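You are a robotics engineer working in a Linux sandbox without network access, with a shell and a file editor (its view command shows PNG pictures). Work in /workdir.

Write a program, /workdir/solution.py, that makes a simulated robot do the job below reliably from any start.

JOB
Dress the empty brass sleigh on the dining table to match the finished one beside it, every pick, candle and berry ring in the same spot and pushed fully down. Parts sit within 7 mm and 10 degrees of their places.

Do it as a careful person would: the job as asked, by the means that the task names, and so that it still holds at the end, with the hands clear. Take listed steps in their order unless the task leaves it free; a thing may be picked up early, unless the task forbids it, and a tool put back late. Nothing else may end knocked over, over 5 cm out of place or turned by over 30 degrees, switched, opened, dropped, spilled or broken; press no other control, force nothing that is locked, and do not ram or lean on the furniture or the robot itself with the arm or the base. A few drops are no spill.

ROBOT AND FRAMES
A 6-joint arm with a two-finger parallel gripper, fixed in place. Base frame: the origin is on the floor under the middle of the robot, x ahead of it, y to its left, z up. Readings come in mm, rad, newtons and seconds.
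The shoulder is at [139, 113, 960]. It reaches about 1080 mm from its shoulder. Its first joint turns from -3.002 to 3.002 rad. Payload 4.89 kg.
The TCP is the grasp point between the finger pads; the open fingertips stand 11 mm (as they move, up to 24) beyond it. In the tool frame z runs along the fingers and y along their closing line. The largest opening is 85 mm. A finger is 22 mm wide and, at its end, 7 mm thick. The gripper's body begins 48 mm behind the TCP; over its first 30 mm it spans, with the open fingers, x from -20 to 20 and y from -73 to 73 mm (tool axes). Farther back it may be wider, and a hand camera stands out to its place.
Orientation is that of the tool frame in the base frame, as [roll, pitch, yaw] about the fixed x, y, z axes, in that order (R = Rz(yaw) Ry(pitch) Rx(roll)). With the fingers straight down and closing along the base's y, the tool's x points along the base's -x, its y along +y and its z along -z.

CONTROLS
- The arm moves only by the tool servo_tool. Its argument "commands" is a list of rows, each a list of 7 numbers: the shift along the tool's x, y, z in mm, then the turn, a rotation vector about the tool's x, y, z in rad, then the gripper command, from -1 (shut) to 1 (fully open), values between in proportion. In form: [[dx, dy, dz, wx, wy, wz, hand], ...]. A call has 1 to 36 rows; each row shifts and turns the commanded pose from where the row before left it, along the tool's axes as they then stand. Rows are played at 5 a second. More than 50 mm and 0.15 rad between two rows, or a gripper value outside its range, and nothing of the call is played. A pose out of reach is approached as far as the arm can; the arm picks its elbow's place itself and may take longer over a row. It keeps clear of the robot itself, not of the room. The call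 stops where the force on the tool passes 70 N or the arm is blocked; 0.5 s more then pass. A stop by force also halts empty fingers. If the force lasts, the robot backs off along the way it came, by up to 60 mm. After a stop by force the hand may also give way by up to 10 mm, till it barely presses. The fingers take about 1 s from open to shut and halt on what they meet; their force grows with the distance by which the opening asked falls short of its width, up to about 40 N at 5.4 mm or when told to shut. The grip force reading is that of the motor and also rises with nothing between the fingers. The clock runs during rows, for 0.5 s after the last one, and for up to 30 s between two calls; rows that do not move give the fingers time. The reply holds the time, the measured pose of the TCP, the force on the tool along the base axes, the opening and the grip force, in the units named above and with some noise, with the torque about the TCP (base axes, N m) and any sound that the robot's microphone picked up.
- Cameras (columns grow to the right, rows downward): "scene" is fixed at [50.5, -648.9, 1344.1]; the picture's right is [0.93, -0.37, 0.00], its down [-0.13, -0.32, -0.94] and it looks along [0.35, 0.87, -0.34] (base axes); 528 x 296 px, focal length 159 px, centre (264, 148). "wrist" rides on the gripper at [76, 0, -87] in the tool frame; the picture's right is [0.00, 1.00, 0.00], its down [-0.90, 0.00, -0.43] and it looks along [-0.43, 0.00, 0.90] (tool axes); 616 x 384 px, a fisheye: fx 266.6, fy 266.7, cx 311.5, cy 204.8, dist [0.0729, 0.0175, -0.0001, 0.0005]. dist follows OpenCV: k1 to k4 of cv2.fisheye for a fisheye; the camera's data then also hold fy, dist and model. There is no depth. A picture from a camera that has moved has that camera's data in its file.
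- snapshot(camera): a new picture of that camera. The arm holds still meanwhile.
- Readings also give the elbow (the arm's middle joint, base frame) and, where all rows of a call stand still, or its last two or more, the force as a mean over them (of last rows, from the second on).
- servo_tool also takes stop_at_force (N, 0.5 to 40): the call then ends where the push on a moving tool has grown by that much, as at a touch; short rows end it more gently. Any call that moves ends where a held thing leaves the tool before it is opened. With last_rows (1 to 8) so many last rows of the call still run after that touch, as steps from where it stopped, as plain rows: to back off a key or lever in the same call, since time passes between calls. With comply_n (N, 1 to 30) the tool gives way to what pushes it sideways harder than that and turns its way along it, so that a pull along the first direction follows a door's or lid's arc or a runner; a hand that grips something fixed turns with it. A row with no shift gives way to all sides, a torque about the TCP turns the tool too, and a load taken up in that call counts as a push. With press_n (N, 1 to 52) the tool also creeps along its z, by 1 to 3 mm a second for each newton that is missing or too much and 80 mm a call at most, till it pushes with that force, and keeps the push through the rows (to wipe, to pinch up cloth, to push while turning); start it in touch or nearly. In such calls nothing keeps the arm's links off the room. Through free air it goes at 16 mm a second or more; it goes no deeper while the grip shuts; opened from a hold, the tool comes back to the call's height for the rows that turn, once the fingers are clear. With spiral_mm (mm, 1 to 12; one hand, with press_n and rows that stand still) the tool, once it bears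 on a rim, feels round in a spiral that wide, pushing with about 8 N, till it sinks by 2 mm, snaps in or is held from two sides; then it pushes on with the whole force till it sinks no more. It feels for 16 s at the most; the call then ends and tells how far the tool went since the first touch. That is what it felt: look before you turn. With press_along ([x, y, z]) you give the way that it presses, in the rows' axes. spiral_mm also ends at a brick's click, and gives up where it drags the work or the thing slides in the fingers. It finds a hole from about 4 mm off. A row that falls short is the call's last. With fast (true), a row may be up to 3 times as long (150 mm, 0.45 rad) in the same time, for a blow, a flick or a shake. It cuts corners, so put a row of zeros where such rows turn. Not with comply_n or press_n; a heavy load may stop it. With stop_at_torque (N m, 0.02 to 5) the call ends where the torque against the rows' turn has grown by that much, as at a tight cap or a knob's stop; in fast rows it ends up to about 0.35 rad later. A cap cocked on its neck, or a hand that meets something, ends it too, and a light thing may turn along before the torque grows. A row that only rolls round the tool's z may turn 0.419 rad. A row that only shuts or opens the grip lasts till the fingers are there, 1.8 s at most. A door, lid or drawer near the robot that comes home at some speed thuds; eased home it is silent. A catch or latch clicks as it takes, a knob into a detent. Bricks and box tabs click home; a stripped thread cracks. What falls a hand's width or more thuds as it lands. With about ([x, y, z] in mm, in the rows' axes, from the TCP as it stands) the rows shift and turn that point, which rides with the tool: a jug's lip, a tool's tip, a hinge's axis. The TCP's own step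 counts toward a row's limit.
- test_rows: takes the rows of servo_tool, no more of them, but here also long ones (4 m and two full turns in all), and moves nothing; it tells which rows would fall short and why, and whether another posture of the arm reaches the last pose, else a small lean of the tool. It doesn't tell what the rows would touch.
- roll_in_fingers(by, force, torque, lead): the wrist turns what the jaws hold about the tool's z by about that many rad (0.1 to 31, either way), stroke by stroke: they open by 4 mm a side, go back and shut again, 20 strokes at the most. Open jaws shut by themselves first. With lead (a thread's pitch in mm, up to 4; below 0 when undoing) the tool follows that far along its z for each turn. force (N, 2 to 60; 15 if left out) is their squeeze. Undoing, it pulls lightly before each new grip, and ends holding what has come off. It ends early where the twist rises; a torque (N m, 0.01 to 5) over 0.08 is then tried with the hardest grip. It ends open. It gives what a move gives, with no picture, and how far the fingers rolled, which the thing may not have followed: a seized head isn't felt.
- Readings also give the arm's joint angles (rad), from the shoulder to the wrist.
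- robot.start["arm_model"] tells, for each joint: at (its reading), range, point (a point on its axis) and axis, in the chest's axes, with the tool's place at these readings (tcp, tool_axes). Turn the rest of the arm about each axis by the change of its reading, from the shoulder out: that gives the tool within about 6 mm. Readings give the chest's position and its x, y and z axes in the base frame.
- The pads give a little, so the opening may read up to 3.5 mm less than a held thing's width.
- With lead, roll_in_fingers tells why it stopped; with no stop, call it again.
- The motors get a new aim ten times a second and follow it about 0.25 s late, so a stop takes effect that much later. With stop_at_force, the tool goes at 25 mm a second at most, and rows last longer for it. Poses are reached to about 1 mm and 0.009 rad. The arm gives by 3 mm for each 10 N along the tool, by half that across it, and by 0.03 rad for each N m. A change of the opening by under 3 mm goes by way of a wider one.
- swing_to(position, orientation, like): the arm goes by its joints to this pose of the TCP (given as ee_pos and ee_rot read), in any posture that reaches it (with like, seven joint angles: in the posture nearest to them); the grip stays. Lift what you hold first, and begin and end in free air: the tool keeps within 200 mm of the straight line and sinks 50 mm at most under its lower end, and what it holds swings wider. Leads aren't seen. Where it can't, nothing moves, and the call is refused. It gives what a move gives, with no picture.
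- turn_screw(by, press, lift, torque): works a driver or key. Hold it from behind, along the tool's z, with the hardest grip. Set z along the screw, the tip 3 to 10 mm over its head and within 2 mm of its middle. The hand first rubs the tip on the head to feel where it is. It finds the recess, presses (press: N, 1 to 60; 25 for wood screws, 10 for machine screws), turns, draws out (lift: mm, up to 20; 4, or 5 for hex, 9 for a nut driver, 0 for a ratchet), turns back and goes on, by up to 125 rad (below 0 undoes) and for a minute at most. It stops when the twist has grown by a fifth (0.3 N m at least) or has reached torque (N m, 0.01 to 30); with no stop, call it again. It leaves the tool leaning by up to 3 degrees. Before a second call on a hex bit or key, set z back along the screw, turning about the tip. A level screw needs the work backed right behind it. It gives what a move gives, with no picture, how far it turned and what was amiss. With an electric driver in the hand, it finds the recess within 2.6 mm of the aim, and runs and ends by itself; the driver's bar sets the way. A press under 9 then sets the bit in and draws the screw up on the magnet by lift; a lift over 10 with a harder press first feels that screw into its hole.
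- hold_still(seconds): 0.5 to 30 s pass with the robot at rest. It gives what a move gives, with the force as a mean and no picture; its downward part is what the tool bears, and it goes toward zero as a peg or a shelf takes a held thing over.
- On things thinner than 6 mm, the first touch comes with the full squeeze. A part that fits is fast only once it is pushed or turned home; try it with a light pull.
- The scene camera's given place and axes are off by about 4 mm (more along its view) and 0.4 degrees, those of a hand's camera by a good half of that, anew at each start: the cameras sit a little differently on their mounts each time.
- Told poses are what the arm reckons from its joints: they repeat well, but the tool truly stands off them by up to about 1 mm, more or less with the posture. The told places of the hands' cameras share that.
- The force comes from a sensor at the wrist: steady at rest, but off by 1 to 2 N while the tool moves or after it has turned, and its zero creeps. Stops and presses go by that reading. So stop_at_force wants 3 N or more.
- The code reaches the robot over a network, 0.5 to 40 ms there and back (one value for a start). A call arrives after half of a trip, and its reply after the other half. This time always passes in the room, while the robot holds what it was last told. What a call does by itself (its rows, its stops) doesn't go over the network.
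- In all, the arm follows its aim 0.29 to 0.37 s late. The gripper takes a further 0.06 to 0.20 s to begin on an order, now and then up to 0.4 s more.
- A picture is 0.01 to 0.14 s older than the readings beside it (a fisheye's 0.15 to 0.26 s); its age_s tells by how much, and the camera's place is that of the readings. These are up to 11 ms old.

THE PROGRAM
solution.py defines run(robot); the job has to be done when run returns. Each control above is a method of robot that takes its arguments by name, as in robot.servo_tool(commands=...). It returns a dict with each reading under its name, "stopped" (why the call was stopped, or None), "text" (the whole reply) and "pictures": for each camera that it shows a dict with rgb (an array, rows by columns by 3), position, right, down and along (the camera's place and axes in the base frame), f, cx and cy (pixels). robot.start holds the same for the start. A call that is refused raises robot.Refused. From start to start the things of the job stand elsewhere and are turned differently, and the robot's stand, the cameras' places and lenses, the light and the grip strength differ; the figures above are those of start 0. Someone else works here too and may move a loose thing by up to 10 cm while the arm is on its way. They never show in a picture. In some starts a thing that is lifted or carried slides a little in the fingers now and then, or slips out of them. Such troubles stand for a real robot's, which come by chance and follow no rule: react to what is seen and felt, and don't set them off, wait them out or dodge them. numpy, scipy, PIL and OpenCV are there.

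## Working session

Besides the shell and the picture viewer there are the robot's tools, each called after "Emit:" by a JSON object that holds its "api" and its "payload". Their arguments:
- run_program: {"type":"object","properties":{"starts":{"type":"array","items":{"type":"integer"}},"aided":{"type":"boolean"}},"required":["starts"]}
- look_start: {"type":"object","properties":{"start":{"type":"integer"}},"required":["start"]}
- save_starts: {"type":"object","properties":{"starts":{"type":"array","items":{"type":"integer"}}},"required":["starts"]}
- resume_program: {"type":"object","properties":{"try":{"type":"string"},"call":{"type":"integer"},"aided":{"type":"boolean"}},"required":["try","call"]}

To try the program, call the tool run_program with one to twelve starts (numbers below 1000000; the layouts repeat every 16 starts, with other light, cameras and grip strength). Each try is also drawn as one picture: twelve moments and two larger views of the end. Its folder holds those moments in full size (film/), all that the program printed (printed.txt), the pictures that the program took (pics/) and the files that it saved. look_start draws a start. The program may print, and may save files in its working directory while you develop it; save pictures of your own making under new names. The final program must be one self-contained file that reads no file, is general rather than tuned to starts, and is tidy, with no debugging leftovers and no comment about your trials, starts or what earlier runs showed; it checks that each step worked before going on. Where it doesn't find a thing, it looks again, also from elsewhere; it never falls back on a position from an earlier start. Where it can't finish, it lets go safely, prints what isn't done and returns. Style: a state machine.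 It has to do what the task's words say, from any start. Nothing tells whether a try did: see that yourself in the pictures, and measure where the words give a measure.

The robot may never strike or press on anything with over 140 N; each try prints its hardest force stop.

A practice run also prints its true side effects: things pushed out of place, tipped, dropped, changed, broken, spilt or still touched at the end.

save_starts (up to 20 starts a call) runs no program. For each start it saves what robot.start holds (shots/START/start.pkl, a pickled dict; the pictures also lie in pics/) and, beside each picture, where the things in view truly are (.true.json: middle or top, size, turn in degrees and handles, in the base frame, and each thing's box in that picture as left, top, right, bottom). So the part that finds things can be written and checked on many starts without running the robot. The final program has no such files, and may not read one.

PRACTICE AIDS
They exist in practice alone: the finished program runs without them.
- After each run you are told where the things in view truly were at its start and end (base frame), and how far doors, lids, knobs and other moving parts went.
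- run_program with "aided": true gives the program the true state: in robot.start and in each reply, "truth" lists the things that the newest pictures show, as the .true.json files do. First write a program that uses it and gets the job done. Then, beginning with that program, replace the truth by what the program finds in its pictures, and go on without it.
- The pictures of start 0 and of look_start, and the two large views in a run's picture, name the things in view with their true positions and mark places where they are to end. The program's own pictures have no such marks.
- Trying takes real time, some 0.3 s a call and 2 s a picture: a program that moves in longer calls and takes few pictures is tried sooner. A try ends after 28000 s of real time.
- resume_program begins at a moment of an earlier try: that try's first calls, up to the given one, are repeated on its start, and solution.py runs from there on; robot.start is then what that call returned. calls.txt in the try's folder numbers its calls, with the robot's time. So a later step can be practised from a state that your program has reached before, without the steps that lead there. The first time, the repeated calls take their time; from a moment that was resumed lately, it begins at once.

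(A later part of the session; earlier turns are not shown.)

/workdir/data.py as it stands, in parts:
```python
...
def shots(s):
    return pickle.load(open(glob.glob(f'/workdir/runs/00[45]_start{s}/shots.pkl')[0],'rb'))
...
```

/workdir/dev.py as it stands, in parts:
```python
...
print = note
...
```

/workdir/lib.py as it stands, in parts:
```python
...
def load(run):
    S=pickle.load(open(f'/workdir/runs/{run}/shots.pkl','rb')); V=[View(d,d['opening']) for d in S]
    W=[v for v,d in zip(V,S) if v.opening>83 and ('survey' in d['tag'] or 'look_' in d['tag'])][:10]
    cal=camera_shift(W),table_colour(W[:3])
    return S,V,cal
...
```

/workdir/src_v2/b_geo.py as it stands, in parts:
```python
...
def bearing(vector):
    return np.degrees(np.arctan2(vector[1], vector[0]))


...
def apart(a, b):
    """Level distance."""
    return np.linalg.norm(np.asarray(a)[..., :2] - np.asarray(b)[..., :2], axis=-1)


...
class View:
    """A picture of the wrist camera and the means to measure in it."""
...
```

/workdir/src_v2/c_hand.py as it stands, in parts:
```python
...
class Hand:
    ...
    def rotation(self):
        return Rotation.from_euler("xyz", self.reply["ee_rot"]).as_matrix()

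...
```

```bash
cd /workdir && cat src/j_job.py
```

```text
# ---------------------------------------------------------------- the job

# Where the foot is set down, try by try, along the line of sight and across it.
FEELERS = np.array([(x, y, 0) for x, y in (
    (0, 0), (0, 0), (-1.2, 0), (1.2, 0), (0, 1.2), (0, -1.2), (-2.4, 0), (2.4, 0), (-1.2, 1.2), (-1.2, -1.2),
    (1.2, 1.2), (1.2, -1.2), (0, 0), (-3.6, 0), (3.6, 0), (0, 2.4), (0, -2.4))])
ATTEMPTS = 5
CLOSE_LOOKS = ((-130, 0, 1000, 0, 15), (-200, 20, 940, 0, 30), (-160, 120, 980, -20, 30))


class Stuck(Exception):
    """The present step cannot be done."""


class Job:
    """A state machine: each state is a method that returns the next one."""

    def __init__(self, robot):
        self.hand = Hand(robot)
        self.sleigh = self.model = None
        self.racks, self.card, self.parts = [], [], []
        self.plan = []  # pairs of kind and hole, in the order of work
        self.attempts = Counter()
        self.part = self.hole = None
        self.held = None  # the held part's foot and axis in the tool frame
        self.pick_yaw = self.place_yaw = self.tilt = None
        self.target = None
        self.tries = 0
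        self.felt = False  # whether a touch has told the height of the held part's foot
        self.lean = np.array([-0.7, 0.0, 0.0])  # how far off the seen hole the foot goes in best

    def run(self):
        state = self.survey
        while state:
            try:
                state = state()
            except Stuck as reason:
                print(f"Trouble: {reason}.")
                state = self.give_up if state not in (self.give_up, self.survey, self.finish) else None

    # What is where.

    def undone(self):
        return [(kind, hole) for kind, hole in self.plan
                if not any(p.kind is kind and p.hole == hole for p in self.parts)]

    def open_holes(self):
        return [i for i in range(len(HOLES)) if all(p.hole != i for p in self.parts)]

    def shift_sleigh(self, frame):
        self.sleigh = frame
        for part in self.parts:
            if part.hole is not None:
                part.foot = frame.place(HOLES[part.hole], part.kind.seat)

    def track_sleigh(self, view):
        """Follow small shifts of the sleigh by the open holes near the hand; gives those that show."""
        near = [i for i in self.open_holes() if apart(HOLES[i], HOLES[self.hole]) < 110]
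        seen = {i: find_eyelet(view, self.sleigh.place(HOLES[i], FOAM)) for i in near}
        seen = {i: point for i, point in seen.items() if point is not None}
        if seen:
            self.shift_sleigh(fit_frame(HOLES[list(seen)], np.array(list(seen.values())), self.sleigh))
        print('track', len(near), len(seen), self.sleigh.origin, self.sleigh.yaw)
        return seen

    def obstacles(self, without=None):
        columns = sleigh_columns(self.sleigh) + sleigh_columns(self.model) + self.card
        for kind, hole in self.plan:
            columns += part_columns(kind, self.model.place(HOLES[hole], kind.seat), spare=4)
        for frame, slots in self.racks:
            columns += [(*frame.place(slot, 0)[:2], 36, RACK_TOP) for slot in slots]
        for part in self.parts:
            if part is not without:
                columns += part_columns(part.kind, part.foot)
        return np.array(columns)

    def foot(self):
        return self.hand.position + self.hand.rotation @ self.held[0]

    def holding(self):
        return self.hand.opening > 9

    # Getting about.

    def travel(self, position, rotation, cruise=TABLE):
        """Take the hand, and what it holds, clear over everything to a pose; True if it gets there."""
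        hand = self.hand
        discs = hand_discs(hand.opening)
        if self.held:
            discs = np.vstack([discs, part_discs(self.part.kind, *self.held)])
        columns = self.obstacles(self.part if self.held else None)
        poses = route(discs, (hand.position, hand.rotation), (position, rotation), columns, cruise)
        if poses is None:
            raise Stuck("there is no clear way within reach")
        for pose in poses[:-1]:
            if np.linalg.norm(pose[0] - hand.position) > 2 and not hand.move(*pose):
                return False
        if hand.position[2] > position[2] + 5:
            return hand.move(position, rotation, pace=5, rest=2, stop_at_force=6)
        return hand.move(position, rotation, rest=2)

    def look_from(self, place, yaw, tilt):
        self.hand.move(np.array(place, float), attitude(yaw, tilt), rest=2)
        return self.hand.look()

    def look_round(self, frame, stations):
        """Views from stations given as x and y from a frame's middle, height, yaw and tilt."""
        return [self.look_from(at(frame.origin + (x, y, 0), z), yaw, tilt) for x, y, z, yaw, tilt in stations]

    def rise(self):
        """Take the hand up and back from the work, and open it if it is empty."""
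        hand = self.hand
        self.travel(np.array([640, np.clip(hand.position[1], -550, -50), 1100]), attitude(0, 15), cruise=1000)
        if not self.held:
            hand.grip(85)

    def room(self, foot, lift, width, yaws, tilt):
        """How well the hand fits round the part at a place, for each yaw."""
        tcp, discs = foot + self.part.kind.grip * UP, hand_discs(width)
        columns = self.obstacles(self.part)
        columns = columns[(apart(columns, foot) > 1) & (apart(columns, foot) < 260)]
        rooms = []
        for yaw in yaws:
            rotation = attitude(yaw, tilt)
            # Chairs stand to the left, so the wrist stays to the right of what is there.
            usable = in_reach(tcp + lift * UP, rotation) and (tcp[1] < 0 or yaw > 10)
            rooms.append(min(clearance(discs, tcp, rotation, columns), 6) if usable else -np.inf)
        return np.array(rooms)

    def choose_approach(self):
        """Set the tilt, and the yaws for taking and for setting the part; gives the room for taking it."""
        part, kind = self.part, self.part.kind
        seat = self.sleigh.place(HOLES[self.hole], kind.seat)
        swings = np.arange(-70.0, 71.0, 5.0) if kind is not REINDEER else np.zeros(1)
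        place = swings + (self.sleigh.yaw + 90) % 180 - 90
        pick = swings + ((part.yaw + 45) % 90 - 45 if kind.facing else bearing(part.foot - seat + (600, 0, 0)))
        best, choice = -np.inf, None
        for tilt in (30, 35, 40, 45):
            room = self.room(part.foot, kind.hover - kind.grip + 5, kind.width + 16, pick, tilt)
            take = room - abs(swings) / 30
            put = self.room(seat, kind.mouth - kind.seat + 25, kind.width + 6, place, tilt) - abs(swings) / 30
            if kind.facing:
                take = put = (take + put) / 2
            score = take.max() + put.max() - tilt / 5
            if score > best:
                best, choice = score, (tilt, pick[take.argmax()], place[put.argmax()], room[take.argmax()])
                print('approach', kind.name, self.hole, np.array(choice), take.max(), put.max())
        if choice is None:
            raise Stuck(f"the {kind.name} or its place is out of reach")
        self.tilt, self.pick_yaw, self.place_yaw, room = choice
        return room

    def open_spot(self):
        """The place on the table beyond the rail's end where a ring has the most room."""
        spots = patch(self.racks[1][0].place(RAIL[-1], TABLE) + (10, -180, 0), (40, 130), 10).reshape(-1, 3)
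        columns = self.obstacles(self.part)
        free = np.array([np.min(apart(columns, spot) - columns[:, 2]) for spot in spots])
        yaws = np.arange(-40.0, 41.0, 10.0)
        return max(spots[np.argsort(-free)[:40]],
                   key=lambda spot: round(self.room(spot, 50, RING.width + 16, yaws, 30).max()))

    def take(self, check=False):
        """Go down round the part from above it and close on it; True if it is held."""
        hand, part = self.hand, self.part
        tcp = part.foot + part.kind.grip * UP
        hand.move(at(tcp, hand.position[2]))
        there = hand.move(tcp, pace=5, rest=1, stop_at_force=6)
        if there and check:
            score, foot = sight_part([hand.look()], part.kind, part.foot, 8, part.hidden)
            there = score > 0.2 and abs((foot - part.foot) @ hand.rotation[:, 1]) < 6
        if there:
            hand.grip(0)
            if self.holding() and (not check or abs(hand.opening - part.kind.width) < 9):
                self.held = hand.rotation.T @ (at(hand.position, part.foot[2]) - hand.position), hand.rotation.T @ UP
                return True
        self.let_go(16)
        return False

    def let_go(self, spare):
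        """Open by so much more than the part is wide, and rise clear of it."""
        hand = self.hand
        hand.grip(self.part.kind.width + spare)
        self.held = None
        hand.move(hand.position + 30 * UP, pace=8, rest=1)

    def hover_height(self):
        """The height at which the foot shows clear of what it is to enter."""
        kind = self.part.kind
        eye = attitude(0, self.tilt) @ (View.MOUNT - self.held[0])
        return kind.mouth + (2 + 9.5 * eye[2] / -eye[0] if kind.mouth == HOLE_MOUTH else 9)

    def lacking_turn(self):
        return (self.sleigh.yaw - self.part.yaw + 180) % 360 - 180 if self.part.kind.facing else 0

    # The states.

    def survey(self):
        """Find both sleighs, the racks and the rings, and read the pattern off the finished sleigh."""
        hand = self.hand
        hand.grip(85)
        hand.move(at(hand.position, 1150))
        hand.move(np.array([600, -100, 1150]), attitude(0, 10))
        wide = [self.look_from((640, y, 1080), 0, 15) for y in (-50, -300, -550)]
        hand.calibration = camera_shift(wide), table_colour(wide)
        for view in wide:
            view.calibrate(*hand.calibration)
        sleigh = find_sleigh(wide[1], (850, -270), (260, 330), HOLES, np.arange(-25, 25.1))
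        if sleigh is None:
            raise Stuck("the empty sleigh is not to be seen")
        self.sleigh, model = face_right_way(wide, sleigh), find_model(wide[1:], sleigh)
        self.racks = find_racks(wide, sleigh)
        of_model = self.look_round(model, CLOSE_LOOKS)
        of_racks = self.look_round(self.racks[1][0], ((0, -70, 980, 0, 15), (0, 70, 980, 0, 20)))
        of_racks += self.look_round(self.racks[0][0], ((-30, -100, 1010, 20, 20), (-20, -20, 1010, 20, 15)))
        views = wide + of_model + of_racks
        hand.calibration = camera_shift(views), hand.calibration[1]
        for view in views:
            view.calibrate(*hand.calibration)
        self.model = face_right_way(wide[1:] + of_model, model)
        self.card = card_columns(wide[1:] + of_model, self.model)
        levels = {k: (k.seat, 857 if k is TAPER else FOAM) for k in ORDER if k not in (CUP, RING)}
        pattern = share_out(wide[2:] + of_model, self.model.place(HOLES, 0), levels)
        for hole, (part, _) in enumerate(pattern):
            self.plan += [(kind, hole) for kind in ((CUP, TAPER, RING) if part.kind is TAPER else (part.kind,))]
        far_side = np.sign(turn(self.sleigh.yaw)[0, 0])
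        self.plan.sort(key=lambda step: (-far_side * HOLES[step[1], 0], ORDER.index(step[0])))
        stock = share_out(wide[:2] + of_racks, np.concatenate([f.place(s, 0) for f, s in self.racks]),
                          {k: (RACK_FLOOR, RACK_TOP) for k in ORDER if k is not RING})
        for rack, found in enumerate((stock[:len(BLOCK)], stock[len(BLOCK):])):
            frame, slots = self.racks[rack]
            frame = fit_frame(slots, np.array([p.foot for p, _ in found]), frame)
            self.racks[rack] = frame, slots
            self.parts += [Part(p.kind, p.foot, frame.yaw, rack) for p, _ in found]
            print('rack', frame.origin, frame.yaw, [(p.kind.name, round(s, 2)) for p, s in found])
        print('pattern', [(p.kind.name, round(s, 2)) for p, s in pattern])
        rings = find_rings(wide[1:] + of_model + of_racks[:1], [self.sleigh, self.model])
        print('rings', rings, find_rings.scores)
        self.parts += [Part(RING, foot) for foot in rings[:RING.count]]
        return self.choose

    def choose(self):
        """Take up the first step that is not done, not given up and has its support in place."""
        undone = self.undone()
        for kind, hole in undone:
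            support = {TAPER: CUP, RING: TAPER}.get(kind)
            if self.attempts[kind, hole] < ATTEMPTS and (support, hole) not in undone:
                self.attempts[kind, hole] += 1
                free = [p for p in self.parts if p.kind is kind and p.hole is None]
                if not free:
                    return self.search
                self.part, self.hole = min(free, key=lambda p: p.foot[0] + p.foot[1]), hole
                return self.locate
        return self.finish

    def search(self):
        """Look over the table again for whatever has been moved."""
        self.rise()
        x, z = np.random.uniform(-210, -170), 1050 + (self.part.kind.grip if self.held else 0)
        views = self.look_round(self.sleigh, [(x, y, z, 0, 15) for y in (200, 50, -100, -230, -360)])
        placed = [p for p in self.parts if p.hole is not None and p.kind is not RING]
        self.shift_sleigh(find_again(views[:4], self.sleigh, placed, HOLES[self.open_holes()]))
        if self.held:
            return self.carry
        for rack, (frame, slots) in enumerate(self.racks):
            parts = [p for p in self.parts if p.rack == rack]
            if parts:
                moved = find_again(views[:4], frame, parts)
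                print('rack again', frame, moved)
                self.racks[rack] = moved, slots
                for part in parts:
                    part.foot = moved.place(frame.local(part.foot), part.foot[2])
                    part.yaw += moved.yaw - frame.yaw
        self.parts = [p for p in self.parts if p.kind is not RING or p.hole is not None]
        rings = find_rings(views[1:], [self.sleigh, self.model])
        print('rings', rings, find_rings.scores, self.sleigh)
        self.parts += [Part(RING, foot) for foot in rings[:sum(kind is RING for kind, _ in self.undone())]]
        return self.choose

    def locate(self):
        """Hover over the part and see exactly where it is."""
        hand, part = self.hand, self.part
        for _ in range(3):
            if self.choose_approach() < 1 and part.kind is RING:
                return self.fetch
            if not self.travel(part.foot + part.kind.hover * UP, attitude(self.pick_yaw, self.tilt)):
                break
            hand.grip(part.kind.width + 16)
            score, foot = sight_part([hand.look()], part.kind, part.foot, 12, part.hidden)
            print('sight', part.kind.name, score, part.foot, foot)
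            if score < 0.2:
                break
            moved, part.foot = apart(foot, part.foot), foot
            if moved < 8:
                return self.twist if abs(self.lacking_turn()) > 60 else self.grasp
        return self.search

    def fetch(self):
        """Lift a ring out of a tight spot with a steeper hand and lay it down in the open."""
        hand, ring = self.hand, self.part
        yaws = np.arange(-110.0, 111.0, 5.0)
        rooms = {tilt: self.room(ring.foot, 130, RING.width + 14, yaws, tilt) - abs(yaws) / 60
                 for tilt in (30, 20, 15, 10, 5)}
        tilt = max(rooms, key=lambda t: rooms[t].max())
        yaw = yaws[rooms[tilt].argmax()]
        spot = self.open_spot()
        turned = yaws[np.argmax(self.room(spot, 50, RING.width + 14, yaws, tilt) - abs(yaws) / 60)]
        print('fetch', ring.foot, tilt, yaw, rooms[tilt].max(), spot, turned)
        self.rise()
        hand.grip(RING.width + 14)
        if not (self.travel(ring.foot + (RING.grip + 20) * UP, attitude(yaw, tilt)) and self.take()):
            return self.search
        self.travel(spot + (RING.grip + 15) * UP, attitude(turned, tilt))
        if not self.holding():
            return self.dropped
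        hand.move(hand.position - 17 * UP, pace=4, stop_at_force=4)
        ring.foot = at(self.foot(), TABLE)
        self.let_go(14)
        return self.choose

    def twist(self):
        """Give the part a quarter turn in its slot, toward facing as the sleigh does."""
        hand, part = self.hand, self.part
        stroke = np.sign(self.lacking_turn()) * 90
        first = (part.yaw + 45 + stroke / 2) % 90 - 45 - stroke / 2
        if not (self.travel(part.foot + part.kind.hover * UP, attitude(first, 0)) and self.take()):
            return self.search
        hand.move(hand.position, attitude(first + stroke, 0), rest=1)
        part.yaw += stroke
        self.let_go(16)
        return self.locate

    def grasp(self):
        hand = self.hand
        if not self.take(check=True):
            return self.search
        if not hand.move(hand.position + 32 * UP, pace=8) or not self.holding():
            return self.dropped
        self.tries, self.felt = 0, False
        return self.carry

    def carry(self):
        rotation = attitude(self.place_yaw, self.tilt)
        above = self.sleigh.place(HOLES[self.hole], self.hover_height() + 14)
        self.travel(above - rotation @ self.held[0], rotation)
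        if not self.holding():
            return self.dropped
        if self.track_sleigh(self.hand.look()) or self.tries:
            return self.align
        self.tries += 1
        return self.search

    def see_foot(self, view, hole):
        """Where the held part's foot is in a view, or None."""
        kind, foot = self.part.kind, view.tcp + view.rotation @ self.held[0]
        if kind.mouth == HOLE_MOUTH:
            return find_tip(view, foot, hole)
        score, seen = sight_part([view], TAPER_END if kind is TAPER else RING, foot, 20, TABLE)
        return seen if score > 0.3 else None

    def align(self):
        """Hover just over the hole, and see where the foot truly is."""
        hand, kind, axes = self.hand, self.part.kind, turn(self.place_yaw)
        hole, back = self.sleigh.place(HOLES[self.hole], FOAM), 0
        for _ in range(6):
            hover = at(hole - back * axes[:, 0], self.hover_height())
            if not hand.move(hand.position + hover - self.foot(), pace=5, rest=2, stop_at_force=5):
                self.feel_foot()
            view = hand.look()
            if not self.holding():
                return self.dropped
            hole = self.track_sleigh(view).get(self.hole, self.sleigh.place(HOLES[self.hole], FOAM))
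            seen = self.see_foot(view, hole)
            print('align', kind.name, 'target', hole, 'exp', self.foot(), 'seen', seen)
            if seen is None:
                # A tip that has swung out beyond the foam shows once the hand draws back.
                back = 20 - back
                continue
            self.held, back = (view.rotation.T @ (seen - view.tcp), self.held[1]), 0
            if kind is not RING and apart(seen, view.tcp) > 8:
                self.straighten()
            elif apart(seen, hole) < 2.5:
                break
        self.target = hole + axes @ (self.lean + FEELERS[self.tries] * (1 if kind.mouth == HOLE_MOUTH else 2))
        return self.insert

    def feel_foot(self):
        """The foot bears on the rim of its hole, which tells how far it is from the fingers. Rise off it."""
        hand = self.hand
        self.held = self.held[0] + hand.rotation.T @ UP * (self.part.kind.mouth - self.foot()[2]), self.held[1]
        hand.move(hand.position + (self.hover_height() - self.foot()[2]) * UP, pace=5, rest=2)

    def straighten(self):
        """Turn the hand about the foot till a part that has swung in the fingers is upright."""
        foot = self.foot()
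        ahead, _, up = (foot - self.hand.position) @ turn(self.place_yaw)
        self.tilt = np.clip(self.tilt - np.degrees(np.arctan2(ahead, -up)), 15, 50)
        rotation = attitude(self.place_yaw, self.tilt)
        print('straighten', ahead, self.tilt)
        self.held = self.held[0], rotation.T @ UP
        self.hand.move(foot - rotation @ self.held[0], rotation, pace=2, rest=1, stop_at_force=5)

    def set_down(self, target, mouth, seat):
        """Lower the foot over a place till it meets something; gives how deep below the mouth it gets."""
        hand = self.hand
        if hand.move(hand.position + at(target, mouth + 1.5) - self.foot(), pace=4, stop_at_force=5):
            hand.move(hand.position + (seat - 9 - self.foot()[2]) * UP, pace=4, rest=2, stop_at_force=5)
        return mouth - self.foot()[2]

    def insert(self):
        """Lower the part into its hole. It may have slid up in the fingers, so a shallow stop proves nothing."""
        hand, kind = self.hand, self.part.kind
        depth = self.set_down(self.target, kind.mouth, kind.seat)
        if not self.holding():
            return self.dropped
        print('insert', kind.name, 'short', self.foot()[2] - kind.seat, 'off', self.foot()[:2] - self.target[:2], self.lean)
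        if depth > (20 if kind is RING else 7 if self.felt else 12):
            if kind.mouth == HOLE_MOUTH:
                self.lean = np.clip(self.lean + FEELERS[self.tries] / 2, -2, 1)
            return self.release
        self.tries += 1
        if self.tries == len(FEELERS):
            raise Stuck(f"the {kind.name} does not go in")
        if depth < 1 and kind is not RING:
            self.feel_foot()
            self.felt = True
        else:
            hand.move(hand.position + (max(depth, 0) + self.hover_height() - kind.mouth) * UP, pace=8)
        return self.probe if depth >= 1 and kind is not RING else self.align

    def probe(self):
        """Touch down beside the hole, to feel how far the foot is from the fingers."""
        hand, kind = self.hand, self.part.kind
        beside = self.target - 9 * turn(self.place_yaw)[:, 0]
        hand.move(hand.position + at(beside - self.foot(), 0))
        depth = self.set_down(beside, kind.mouth, kind.mouth - 5)
        print('probe', depth)
        self.feel_foot()
        self.felt = True
        return self.align

    def release(self):
        """Push the part fully down, let go, and see that it stands there."""
        hand, part = self.hand, self.part
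        short = self.foot()[2] - part.kind.seat
        if short > 7 and part.kind is not RING:
            self.straighten()
        if short > 2:
            hand.move(hand.position - (short + 4) * UP, pace=3, rest=1, stop_at_force=10)
        hand.move(hand.position - 3 * UP, rest=3)
        print('pressed', part.kind.name, self.foot()[2] - part.kind.seat, hand.force)
        self.let_go(6)
        part.rack, part.hole = None, self.hole
        self.shift_sleigh(self.sleigh)
        score, foot = sight_part([hand.look()], part.kind, part.foot, 10, part.hidden)
        print('stands', score, apart(foot, part.foot))
        return self.choose

    def put_back(self):
        """Return the held part to where it was taken, and let go of it once it is down."""
        hand, part = self.hand, self.part
        rotation, mouth = attitude(self.pick_yaw, self.tilt), part.hidden
        self.travel(at(part.foot, mouth + 12) - rotation @ self.held[0], rotation)
        for feeler in 1.5 * FEELERS[1:]:
            if self.set_down(part.foot + feeler, mouth, part.foot[2]) > 12 or part.rack is None:
                break
            hand.move(hand.position + 8 * UP, pace=8)
        self.let_go(16)
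        return self.choose

    def dropped(self):
        raise Stuck("dropped")

    def give_up(self):
        return self.put_back if self.held else self.choose

    def finish(self):
        self.rise()
        views = self.look_round(self.sleigh, CLOSE_LOOKS)
        for part in self.parts:
            if part.hole is not None:
                score, foot = sight_part(views, part.kind, part.foot, 10, part.hidden)
                print('final', part.kind.name, score, apart(foot, part.foot))
        print("undone", [(k.name, h) for k, h in self.undone()])
        return None
```

```bash
cd /workdir && cat dev.py x3.py x5.py lib.py sh.py lg.sh; ls runs
```

```text
# ======== development overlay
import pickle, sys, builtins
LOG = open('log.txt', 'w')
def note(*a): builtins.print(*[np.round(x, 2).tolist() if isinstance(x, np.ndarray) else round(x, 2) if isinstance(x, float) else x for x in a], file=LOG, flush=True)
print = note
class Logged:
    SKIP = ('t','ee_pos','ee_rot','wrist_force','wrist_torque','opening','grip_force','joint angles','elbow','chest position','chest axes',"joints allow a turn about the tool's z of")
    def __init__(s, robot):
        s.robot = robot; s.start = robot.start; s.Refused = robot.Refused; s.shots = []; s.n = 0; s.truth = robot.start.get('truth'); s.last = robot.start
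    def who(s):
        f = sys._getframe(2); names = []
        while f and f.f_code.co_name != 'run':
            if f.f_code.co_name not in ('play', 'move', 'look', '<listcomp>', 'call'): names.append(f.f_code.co_name)
            f = f.f_back
        return '<'.join(names[:2])
    def __getattr__(s, name):
        def call(**k):
            r = getattr(s.robot, name)(**k); s.n += 1
            if name == 'test_rows': note('  #', s.n, r['text']); return r
            extra = [l for l in r['text'].split('\n') if l.split(':')[0] not in s.SKIP]
            note('  #', s.n, s.who(), 't', r['t'], r['ee_pos'], r['ee_rot'], 'F', r['wrist_force'], 'T', r['wrist_torque'], 'w', r['opening'], r['grip_force'], r['stopped'] or '', extra or ''); s.last = r
            return r
        return call
    def snapshot(s, camera):
        r = s.robot.snapshot(camera=camera); s.n += 1; d = dict(r['pictures'][camera]); s.truth = r.get('truth')
        d.update(tag=s.who(), truth=s.truth, opening=s.last['opening'], call=s.n); note('  pic', len(s.shots), d['tag']); s.shots.append(d)
        return r
    def things(s, name): return [t for t in s.truth if t['name'] == name]
    def save(s): pickle.dump(s.shots, open('shots.pkl', 'wb'))
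class Abort(Exception): pass
class Dev(Job):
    def dropped(s):
        note('DROPPED',s.part.kind.name); h=s.hand; h.look(); s.held=None; s.rise()
        for y in (-50,-300,-550): s.look_from((660,y,1060),0,15); note(h.robot.truth)
        raise Abort('dropped')
    def search(s):
        note('SEARCH'); s.events.append('search:'+(s.part.kind.name if s.part else '')); return Job.search(s)
    def fetch(s):
        s.events.append('fetch'); return Job.fetch(s)
    def probe(s):
        s.events.append('probe'); return Job.probe(s)
    def straighten(s):
        s.events.append('straighten'); return Job.straighten(s)
    def give_up(s):
        s.events.append('give_up'); return Job.give_up(s)
def run(robot):
    r=Logged(robot); j=Dev(r); j.events=[]
    try: j.run(); builtins.print('done',[(k.name,h) for k,h in j.undone()],j.events)
    except Exception as e:
        import traceback; note(traceback.format_exc()); builtins.print('FAILED',repr(e),j.part and j.part.kind.name,len(j.undone()),j.events)
    r.save()
_take=Job.take
def take(s,check=False):
    ok=_take(s,check)
    if ok and check:
        h=s.hand; pos,rot=h.position,h.rotation; k=s.part.kind
        dz=0 if k is RING else RNG.choice([-5.5,5.5]); a=RNG.choice([-10,-5,0,5,10]); note('INJECT',k.name,dz,a)
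        h.grip(k.width+8); h.move(pos+rot[:,2]*dz+(2*UP if k is RING and a else 0),rot@Rotation.from_euler('y',a,degrees=True).as_matrix(),pace=3,rest=1,stop_at_force=4); h.grip(0)
    return ok
RNG=np.random.default_rng()
Dev.take=take
import glob,pickle,json,os
for f in sorted(glob.glob('/workdir/src/*.py')): exec(compile(open(f).read(),f,'exec'))
from data import shots,truth,named
from mont import mont
np.set_printoptions(precision=2,suppress=True,linewidth=200)
NAMES={'candle cup':CUP,'short taper':TAPER,'berry ring':RING,'berry spike':SPIKE,'snowy fir pick':FIR,'reindeer pick':REINDEER,'cone pick':CONE,'ball pick':BLUE_BALL,'poinsettia pick':POINSETTIA}
def tparts(T):
    P=[]
    for t in T:
        if t['name'] in NAMES:
            f=np.array([*t['centre'][:2],t['foot_top_z'][0]],float)
            if t['name']=='reindeer pick': f[:2]-=2*turn(t['yaw'])[:2,0]
            if abs(f[2]-RACK_FLOOR)<2: f[2]=RACK_FLOOR
            P.append(Part(NAMES[t['name']],f,t['yaw']+90))
    B=[p for p in P if p.kind is BLUE_BALL]
    if len(B)==2: min(B,key=lambda p:p.foot[1]).kind=GOLD_BALL
    return P
def views(S,cal=None):
    V=[View(d,d['opening']) for d in S]; W=[v for v in V if v.opening>83][:cal or 99]
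    sh=camera_shift(W); ref=table_colour(W[:3])
    return [v.calibrate(sh,ref) for v in V]
def paint(v):
    C=dict(gold=(0,200,255),blue=(255,0,0),brown=(255,0,255),grey=(120,120,120),white=(255,255,255),wreath=(0,255,0))
    im=sum(v.colours[k][...,None]*np.array(c) for k,c in C.items())+(1-v.colours['free'])[...,None]*(v.rgb[...,::-1]*[.5,.5,1]+[0,0,50])
    return np.clip(im,0,255).astype(np.uint8)[::-1,::-1].copy()
def load(run):
    S=pickle.load(open(f'/workdir/runs/{run}/shots.pkl','rb')); V=[View(d,d['opening']) for d in S]
    W=[v for v,d in zip(V,S) if v.opening>83 and ('survey' in d['tag'] or 'look_' in d['tag'])][:10]
    cal=camera_shift(W),table_colour(W[:3])
    return S,V,cal
def outline(im,v,kind,foot,hidden,col,axis=UP):
    d,c=silhouette(v,kind,foot,axis,hidden); m=cv2.resize(d,None,fx=3,fy=3,interpolation=cv2.INTER_LINEAR)>-0.5
    cs,_=cv2.findContours(m.astype(np.uint8),cv2.RETR_LIST,cv2.CHAIN_APPROX_NONE); cv2.drawContours(im,cs,-1,col,1,offset=tuple(int(x) for x in c*3))
def big(v,colour=None):
    im=v.rgb[...,::-1] if colour is None else np.dstack([v.colours[colour]*255]*2+[np.maximum(v.colours[colour]*255,(1-v.colours['free'])*120)]).astype(np.uint8)
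    return cv2.resize(np.ascontiguousarray(im),None,fx=3,fy=3,interpolation=cv2.INTER_LINEAR)
def cut(im,v,pt,h=(150,200)):
    u=(v.project(pt)*3).astype(int); im=cv2.copyMakeBorder(im,300,300,300,300,0); u+=300
    return im[u[1]-h[1]:u[1]+h[1],u[0]-h[0]:u[0]+h[0]][::-1,::-1].copy()
RUNS={0:'011_start0',1:'011_start1',2:'011_start2',3:'012_start3',4:'011_start4',5:'011_start5',6:'011_start6',7:'012_start7',8:'012_start8',9:'013_start25',10:'013_start10',11:'012_start11',12:'013_start12',13:'013_start13',14:'012_start14',15:'013_start15'}
def replay(run):
    """A Job after its survey, from the saved pictures."""
    import builtins,io,contextlib
    f=f'/workdir/runs/{run}/job.pkl'
    class R: start=dict(ee_pos=[0,0,0],ee_rot=[0,0,0],opening=85.1)
    j=Job(R)
    if not os.path.exists(f):
        S=iter(pickle.load(open(f'/workdir/runs/{run}/shots.pkl','rb')))
        j.hand.play=lambda *a,**k: True
        R.snapshot=lambda camera:dict(pictures=dict(wrist=next(S)))
        with contextlib.redirect_stdout(io.StringIO()): j.survey()
        fr=lambda F:(F.origin,F.yaw)
        pickle.dump((fr(j.sleigh),fr(j.model),[(fr(a),b) for a,b in j.racks],j.card,[(p.kind.name,p.foot,p.yaw,p.rack) for p in j.parts],[(k.name,h) for k,h in j.plan],j.hand.calibration),open(f,'wb'))
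    a,b,c,j.card,P,pl,j.hand.calibration=pickle.load(open(f,'rb')); K={k.name:k for k in ORDER}
    j.sleigh,j.model,j.racks=Frame(*a),Frame(*b),[(Frame(*x),y) for x,y in c]
    j.parts=[Part(K[p[0]],*p[1:]) for p in P]; j.plan=[(K[k],h) for k,h in pl]
    return j
import sys,pickle
from mont import *
S=pickle.load(open(sys.argv[1]+'/shots.pkl','rb'))
idx=eval(sys.argv[2]); crop=eval(sys.argv[5]) if len(sys.argv)>5 else None
mont([S[i]['rgb'][::-1,::-1,::-1].copy() for i in idx],'v/a.png',int(sys.argv[3]),float(sys.argv[4]),crop=crop,labels=[f"{i} {S[i]['tag']}" for i in idx])
#!/bin/bash
# lg.sh RUN from-pattern nlines : compact log
awk -v p="$2" '$0~p{f=1} f{print}' runs/$1/log.txt | grep -v "^track\|  pic\|^\[{" | sed -e 's/stopped in row [0-9]*: the force on the tool changed.*/STOP/' -e "s/\['mean force.*\]'\]//" -e 's/ T \[[^]]*\]//' -e 's/\[-\?3\.1[0-9]*, /[/' | cut -c1-${4:-170} | head -$3
002_start1
003_start0
004_start0
004_start1
004_start2
004_start3
004_start4
004_start5
004_start6
004_start7
005_start10
005_start11
005_start12
005_start13
005_start14
005_start15
005_start8
005_start9
006_start9
007_start9
008_start9
009_start9
010_start13
010_start9
011_start0
011_start1
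011_start2
011_start3
011_start4
011_start5
011_start6
011_start7
012_start10
012_start11
012_start12
012_start13
012_start14
012_start3
012_start7
012_start8
013_start10
013_start12
013_start13
013_start15
013_start25
013_start26
013_start28
013_start40
014_start15
015_start12
016_start15
016_start16
016_start25
017_start15
017_start17
017_start18
017_start19
017_start20
017_start21
017_start22
017_start25
```

View /workdir/v/a.png

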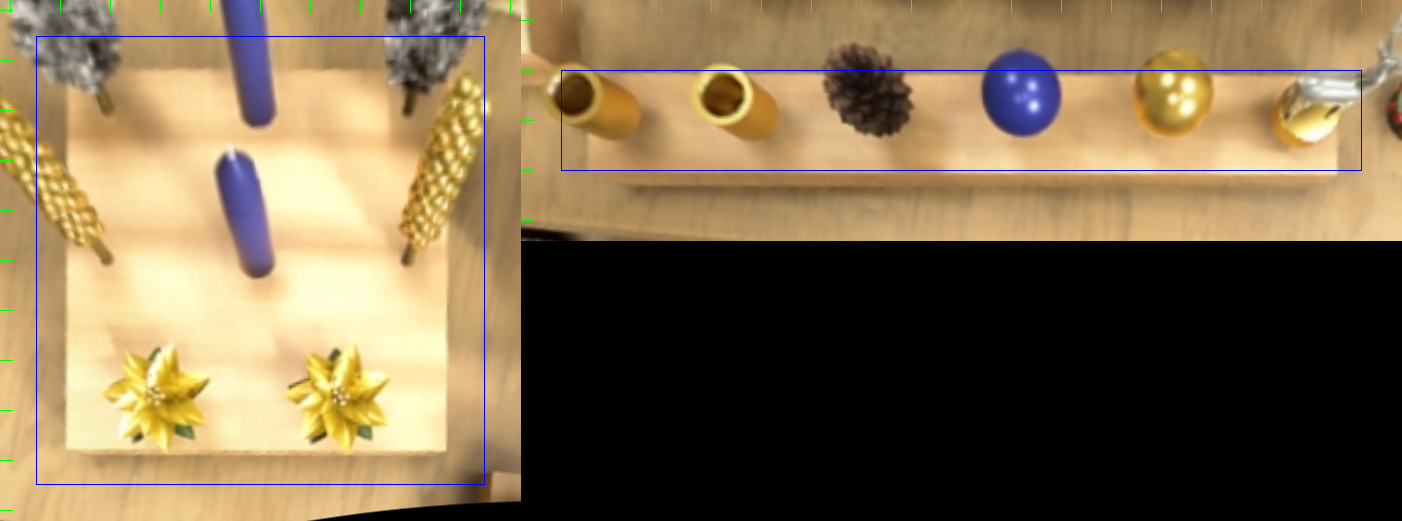

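```bash
cd /workdir && ls runs/017_start25 runs/017_start25/film; cat data.py mont.py; python3 -c "
import json
T=json.load(open('start0/pics/000_scene.true.json')) if __import__('os').path.exists('start0/pics/000_scene.true.json') else None
print(T)
"; ls shots shots/0 shots/0/pics
```

```text
runs/017_start25:
calls.txt
film
film.png
log.txt
pics
printed.txt
shots.pkl
solution.py

runs/017_start25/film:
00_0s.png
01_5s.png
02_12s.png
03_18s.png
04_25s.png
05_31s.png
06_43s.png
07_49s.png
08_56s.png
09_64s.png
10_70s.png
11_73s.png
import pickle,glob,numpy as np
from geo import *
def shots(s):
    return pickle.load(open(glob.glob(f'/workdir/runs/00[45]_start{s}/shots.pkl')[0],'rb'))
import json
def truth(s):
    T={}
    for c in ('scene','wrist'):
        for t in json.load(open(f'/workdir/shots/{s}/pics/000_{c}.true.json'))['things']:
            T[(t['name'],tuple(t['centre']))]=t
    return list(T.values())
def named(s,n): return [t for t in truth(s) if t['name']==n]
import sys, cv2, numpy as np
def mont(files, out, cols=2, scale=1.0, crop=None, labels=None):
    ims=[]
    for i,f in enumerate(files):
        im=cv2.imread(f) if isinstance(f,str) else f
        if crop: im=im[crop[1]:crop[3],crop[0]:crop[2]]
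        im=cv2.resize(im,None,fx=scale,fy=scale,interpolation=cv2.INTER_CUBIC)
        cv2.putText(im,str(labels[i] if labels else i),(5,18),0,0.6,(0,255,0),2)
        ims.append(im)
    h=max(i.shape[0] for i in ims); w=max(i.shape[1] for i in ims)
    ims=[cv2.copyMakeBorder(i,0,h-i.shape[0],0,w-i.shape[1],0) for i in ims]
    while len(ims)%cols: ims.append(np.zeros_like(ims[0]))
    cv2.imwrite(out,np.vstack([np.hstack(ims[i:i+cols]) for i in range(0,len(ims),cols)]))
if __name__=='__main__':
    mont(sys.argv[4:],sys.argv[1],int(sys.argv[2]),float(sys.argv[3]))
None
shots:
0
1
10
11
12
13
14
15
2
3
4
5
6
7
8
9

shots/0:
pics
start.pkl

shots/0/pics:
000_scene.json
000_scene.png
000_scene.true.json
000_wrist.json
000_wrist.png
000_wrist.true.json
```

View /workdir/runs/017_start25/film.png

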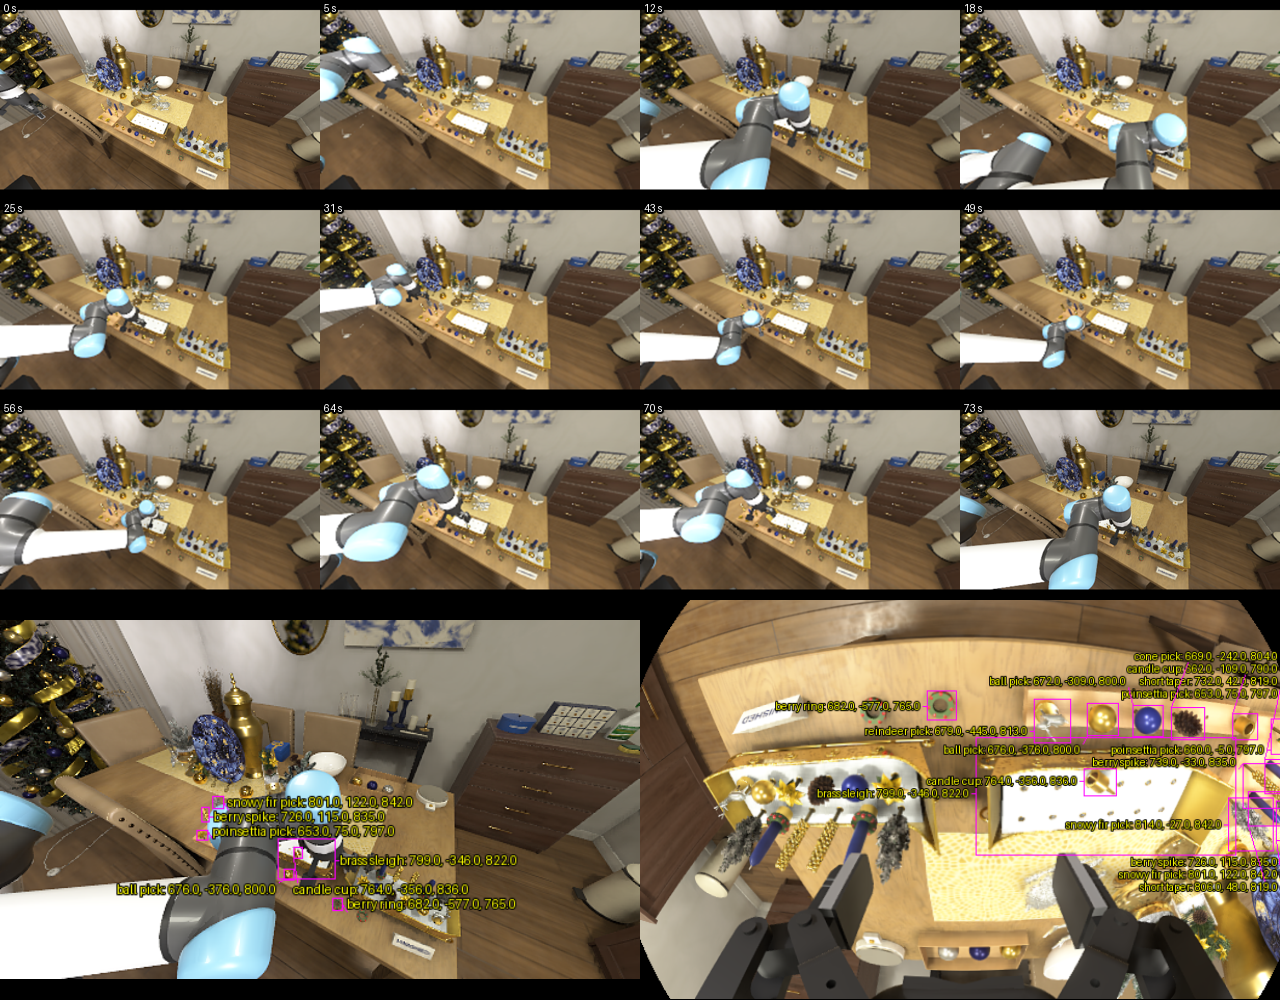

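```bash
cd /workdir && python3 -c "
import json
for t in json.load(open('shots/9/pics/000_scene.true.json'))['things']: print(t)
" | cut -c1-260; ./lg.sh 017_start25 "approach" 40
```

```text
{'name': 'brass sleigh', 'centre': [799.0, -346.0, 822.0], 'size': [362.0, 118.0, 125.0], 'yaw': -86.0, 'tilt': 0, 'foot_top_z': [760.0, 885.0], 'box': [310, 117, 430, 213]}
{'name': 'poinsettia pick', 'centre': [653.0, 75.0, 797.0], 'size': [45.0, 45.0, 64.0], 'yaw': -85.0, 'tilt': 0, 'foot_top_z': [765.0, 829.0], 'box': [246, 119, 257, 130]}
{'name': 'poinsettia pick', 'centre': [660.0, -5.0, 797.0], 'size': [45.0, 45.0, 64.0], 'yaw': -85.0, 'tilt': 0, 'foot_top_z': [765.0, 829.0], 'box': [259, 127, 272, 138]}
{'name': 'berry spike', 'centre': [726.0, 115.0, 835.0], 'size': [18.0, 18.0, 140.0], 'yaw': -85.0, 'tilt': 1, 'foot_top_z': [765.0, 905.0], 'box': [257, 95, 261, 119]}
{'name': 'berry spike', 'centre': [739.0, -34.0, 835.0], 'size': [18.0, 18.0, 140.0], 'yaw': -85.0, 'tilt': 1, 'foot_top_z': [765.0, 905.0], 'box': [283, 108, 288, 134]}
{'name': 'snowy fir pick', 'centre': [801.0, 122.0, 842.0], 'size': [40.0, 40.0, 153.0], 'yaw': -85.0, 'tilt': 1, 'foot_top_z': [764.0, 919.0], 'box': [266, 86, 275, 110]}
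{'name': 'short taper', 'centre': [732.0, 41.0, 819.0], 'size': [18.0, 18.0, 108.0], 'yaw': -85.0, 'tilt': 0, 'foot_top_z': [765.0, 873.0], 'box': [269, 107, 273, 127]}
{'name': 'short taper', 'centre': [806.0, 48.0, 819.0], 'size': [18.0, 18.0, 108.0], 'yaw': -85.0, 'tilt': 0, 'foot_top_z': [765.0, 873.0], 'box': [280, 102, 285, 120]}
{'name': 'snowy fir pick', 'centre': [814.0, -27.0, 842.0], 'size': [40.0, 40.0, 153.0], 'yaw': -85.0, 'tilt': 1, 'foot_top_z': [764.0, 919.0], 'box': [292, 99, 303, 126]}
{'name': 'candle cup', 'centre': [662.0, -109.0, 790.0], 'size': [27.0, 27.0, 49.0], 'yaw': -87.0, 'tilt': 0, 'foot_top_z': [766.0, 815.0], 'box': [281, 143, 288, 152]}
{'name': 'candle cup', 'centre': [666.0, -176.0, 790.0], 'size': [27.0, 27.0, 49.0], 'yaw': -87.0, 'tilt': 0, 'foot_top_z': [766.0, 815.0], 'box': [294, 152, 303, 161]}
{'name': 'cone pick', 'centre': [669.0, -243.0, 804.0], 'size': [35.0, 35.0, 77.0], 'yaw': -87.0, 'tilt': 0, 'foot_top_z': [766.0, 843.0], 'box': [309, 158, 320, 171]}
{'name': 'ball pick', 'centre': [672.0, -309.0, 800.0], 'size': [36.0, 36.0, 68.0], 'yaw': -87.0, 'tilt': 0, 'foot_top_z': [766.0, 834.0], 'box': [326, 170, 337, 182]}
{'name': 'ball pick', 'centre': [676.0, -376.0, 800.0], 'size': [36.0, 36.0, 68.0], 'yaw': -87.0, 'tilt': 0, 'foot_top_z': [766.0, 834.0], 'box': [344, 182, 357, 195]}
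{'name': 'reindeer pick', 'centre': [679.0, -445.0, 813.0], 'size': [35.0, 30.0, 95.0], 'yaw': -87.0, 'tilt': 2, 'foot_top_z': [766.0, 861.0], 'box': [364, 191, 384, 211]}
{'name': 'berry ring', 'centre': [682.0, -577.0, 765.0], 'size': [36.0, 36.0, 10.0], 'yaw': -83.0, 'tilt': 0, 'foot_top_z': [760.0, 770.0], 'box': [404, 236, 421, 251]}
  # 10 look_from<look_round t 18.3 [652.1, -699.7, 1021.7] [0.264, -3.14] F [-0.6, -0.1, 0.9] w 85.3 0.1  ['out of reach, approached as far as the arm can: row 6 (row 6: 
  # 12 look_from<look_round t 20.3 [588.4, -742.9, 939.0] [0.527, 3.138] F [-1.1, -0.3, 0.5] w 85.3 0.0  
  # 14 look_from<look_round t 22.3 [628.5, -642.6, 980.7] [0.525, 2.792] F [-1.9, -0.4, -0.5] w 85.3 0.1  
  # 16 look_from<look_round t 25.3 [671.3, -350.0, 979.9] [0.26, -3.14] F [-1.0, -0.2, -0.2] w 85.3 0.1  
  # 18 look_from<look_round t 27.3 [672.5, -210.0, 979.8] [0.346, 3.142] F [-1.1, -0.9, 0.3] w 85.3 0.0  
  # 20 look_from<look_round t 29.5 [702.2, -62.4, 1010.3] [0.353, -2.794] F [0.2, -1.4, 1.0] w 85.3 0.1  
  # 22 look_from<look_round t 31.2 [712.6, 18.1, 1010.0] [0.26, -2.793] F [0.3, -1.3, 0.5] w 85.3 0.0  
rack [732.98, 37.39, 765.3] 5.23 [('poinsettia', 0.52), ('poinsettia', 0.51), ('berry spike', 0.6), ('taper', 0.84), ('berry spike', 0.61), ('fir', 0.57), ('taper', 0.67)
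rack [672.07, -279.03, 765.3] 3.01 [('candle cup', 0.64), ('candle cup', 0.64), ('cone', 0.66), ('blue ball', 0.77), ('gold ball', 0.55), ('reindeer', 0.4)]
pattern [('reindeer', 0.46), ('gold ball', 0.57), ('poinsettia', 0.47), ('cone', 0.71), ('blue ball', 0.85), ('poinsettia', 0.51), ('fir', 0.62), ('taper', 0.78), ('berry
rings [array([ 684.39550689, -581.01103266,  760.        ]), array([ 688.39550689, -673.51103266,  760.        ])] [0.4413278102874756, 0.4161509573459625]
approach candle cup 7 [30.0, 48.8, 4.22, 6.0] 5.33 5.39
  # 24 travel<locate t 37.5 [712.5, 18.5, 933.4] [0.26, -2.793] F [-0.1, -0.8, 0.9] w 85.3 0.1  
  # 25 travel<locate t 39.4 [667.9, -179.1, 932.6] [0.527, -2.288] F [-0.3, -1.9, 2.3] w 85.3 0.0  
  # 26 travel<locate t 43.3 [666.6, -178.3, 864.4] [0.525, -2.29] F [0.4, 0.2, -0.4] w 85.3 0.0  
  # 27 grip<locate t 45.2 [666.7, -178.3, 864.5] [0.525, -2.29] F [0.6, 0.0, -0.5] w 43.7 0.1  
sight candle cup 0.89 [667.15, -178.45, 765.3] [667.65, -175.45, 765.3]
  # 29 take<grasp t 46.1 [667.4, -175.6, 864.7] [0.525, -2.29] F [-0.1, -0.4, -0.9] w 43.7 0.0  
  # 30 take<grasp t 49.0 [667.4, -175.4, 819.7] [0.525, -2.29] F [0.4, -0.1, 0.7] w 43.7 0.0  
  # 32 grip<take t 51.0 [667.4, -175.4, 819.8] [0.525, -2.29] F [0.4, 0.2, 0.8] w 26.9 30.9  
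  # 33 grasp t 52.7 [667.1, -175.3, 851.4] [0.525, -2.29] F [0.8, -0.1, -0.6] w 26.9 29.9  
  # 34 travel<carry t 53.8 [667.2, -175.2, 897.1] [0.525, -2.29] F [1.2, -0.2, 0.0] w 26.9 30.5  
  # 35 travel<carry t 56.5 [829.8, -410.0, 898.1] [0.515, -3.045] F [-0.1, 0.9, -1.1] w 0.0 23.8 stopped in row 9: the held thing left the tool; the commanded pose is now
DROPPED candle cup
  # 37 travel<rise t 57.8 [829.0, -409.7, 1000.2] [0.513, -3.046] F [0.3, 1.0, -1.4] w 0.0 24.3  
  # 38 travel<rise t 59.7 [640.1, -409.9, 1000.3] [0.269, -3.14] F [-0.4, 1.2, -0.4] w 0.0 24.2  
  # 39 travel<rise t 61.4 [640.7, -410.6, 1099.4] [0.257, -3.14] F [-0.5, 1.5, -1.5] w 0.0 24.4  
  # 40 grip<rise t 63.9 [640.7, -410.5, 1099.5] [0.257, -3.14] F [-0.1, 0.9, -1.6] w 85.3 0.0  
  # 41 look_from<dropped t 67.2 [659.9, -49.1, 1060.5] [0.257, -3.14] F [0.1, 0.9, -1.2] w 85.3 0.1  
  # 43 look_from<dropped t 69.9 [660.0, -300.9, 1059.0] [0.263, -3.14] F [0.0, 2.2, -1.4] w 85.3 0.0  
  # 45 look_from<dropped t 72.7 [658.6, -549.5, 1060.6] [0.265, 3.138] F [0.2, 1.1, -1.4] w 85.3 0.0  
Traceback (most recent call last):
  File "solution.py", line 1198, in run
    try: j.run(); builtins.print('done',[(k.name,h) for k,h in j.undone()],j.events)
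         ~~~~~^^
  File "solution.py", line 700, in run
    state = state()
  File "solution.py", line 1185, in dropped
    raise Abort('dropped')
<run_path>.Abort: dropped
```

```bash
cd /workdir && cat > t29.py <<'E'
from lib import *
rows=[]
for run in sorted(glob.glob('runs/01[1-7]*')):
    f=run+'/shots.pkl'
    if not os.path.exists(f): continue
    S=pickle.load(open(f,'rb'))
    if not S or not S[0].get('truth'): continue
    for i,d in enumerate(S[:-1]):
        if not d['tag'].startswith('take'): continue
        v=View(d,d['opening']); 
        P=[t for t in d['truth'] if t['name']=='poinsettia pick' and apart(t['centre'],v.tcp)<8]
        if not P: continue
        e=S[i+1]; w=View(e,e['opening'])
        Q=[t for t in e['truth'] if t['name']=='poinsettia pick' and apart(t['centre'],w.tcp)<15]
        if not Q: continue
        hy=lambda v:bearing(v.rotation[:,1])-90
        tilt=np.degrees(np.arccos(-v.rotation[2,2]))
        a=(hy(v)-P[0]['yaw']-90+180)%360-180; b=(hy(w)-Q[0]['yaw']-90+180)%360-180
        rows.append((round(a,1),round((a-b+180)%360-180,1),e['opening'],round(tilt),run))
for r in sorted(rows): print(*r)
E
python3 t29.py
```

```text
-170.5 -0.5 44.4 30 runs/013_start13
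-168.8 -0.7 44.1 30 runs/012_start13
-113.6 0.5 44.7 30 runs/013_start13
-112.8 -0.7 44.4 30 runs/012_start13
-65.1 15.4 44.1 30 runs/016_start16
19.7 -0.2 44.0 35 runs/012_start10
34.4 -0.5 44.9 30 runs/012_start7
34.5 -2.6 44.4 30 runs/016_start16
34.5 -0.2 44.8 30 runs/013_start26
34.5 -0.1 44.9 30 runs/012_start14
34.7 -9.8 43.5 30 runs/016_start15
34.7 -1.4 44.8 30 runs/017_start15
34.9 -0.5 45.0 30 runs/013_start10
34.9 0.3 44.8 30 runs/012_start11
35.2 -12.2 43.5 30 runs/017_start22
35.2 0.1 44.7 30 runs/012_start3
35.2 0.1 44.8 30 runs/017_start17
35.3 -0.5 44.4 30 runs/017_start19
35.3 -0.1 44.9 30 runs/013_start28
35.3 0.1 44.8 30 runs/012_start8
35.3 0.4 44.7 30 runs/017_start21
35.5 -0.2 44.8 30 runs/012_start12
35.6 -0.3 44.8 30 runs/013_start12
35.6 0.2 44.5 30 runs/013_start40
35.6 0.3 44.8 30 runs/017_start20
54.5 -0.3 44.9 30 runs/012_start7
54.5 -0.2 44.5 30 runs/016_start15
54.6 -0.6 44.8 30 runs/013_start26
54.6 -0.2 44.8 30 runs/017_start15
54.7 -0.7 45.0 30 runs/012_start10
54.7 -0.2 44.9 30 runs/012_start14
54.7 5.2 43.9 30 runs/017_start22
54.8 0.4 44.8 30 runs/012_start11
55.2 -0.5 45.0 30 runs/013_start10
55.3 0.2 44.8 30 runs/012_start12
55.3 0.4 44.8 30 runs/013_start12
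55.3 0.5 44.9 30 runs/017_start19
55.3 5.2 44.1 30 runs/017_start21
55.4 0.2 44.8 30 runs/013_start40
55.5 -0.1 44.9 30 runs/013_start28
55.6 0.2 44.8 30 runs/012_start8
55.7 0.4 44.8 30 runs/017_start20
55.8 0.7 44.8 30 runs/017_start17
56.0 0.2 44.7 30 runs/012_start3
```

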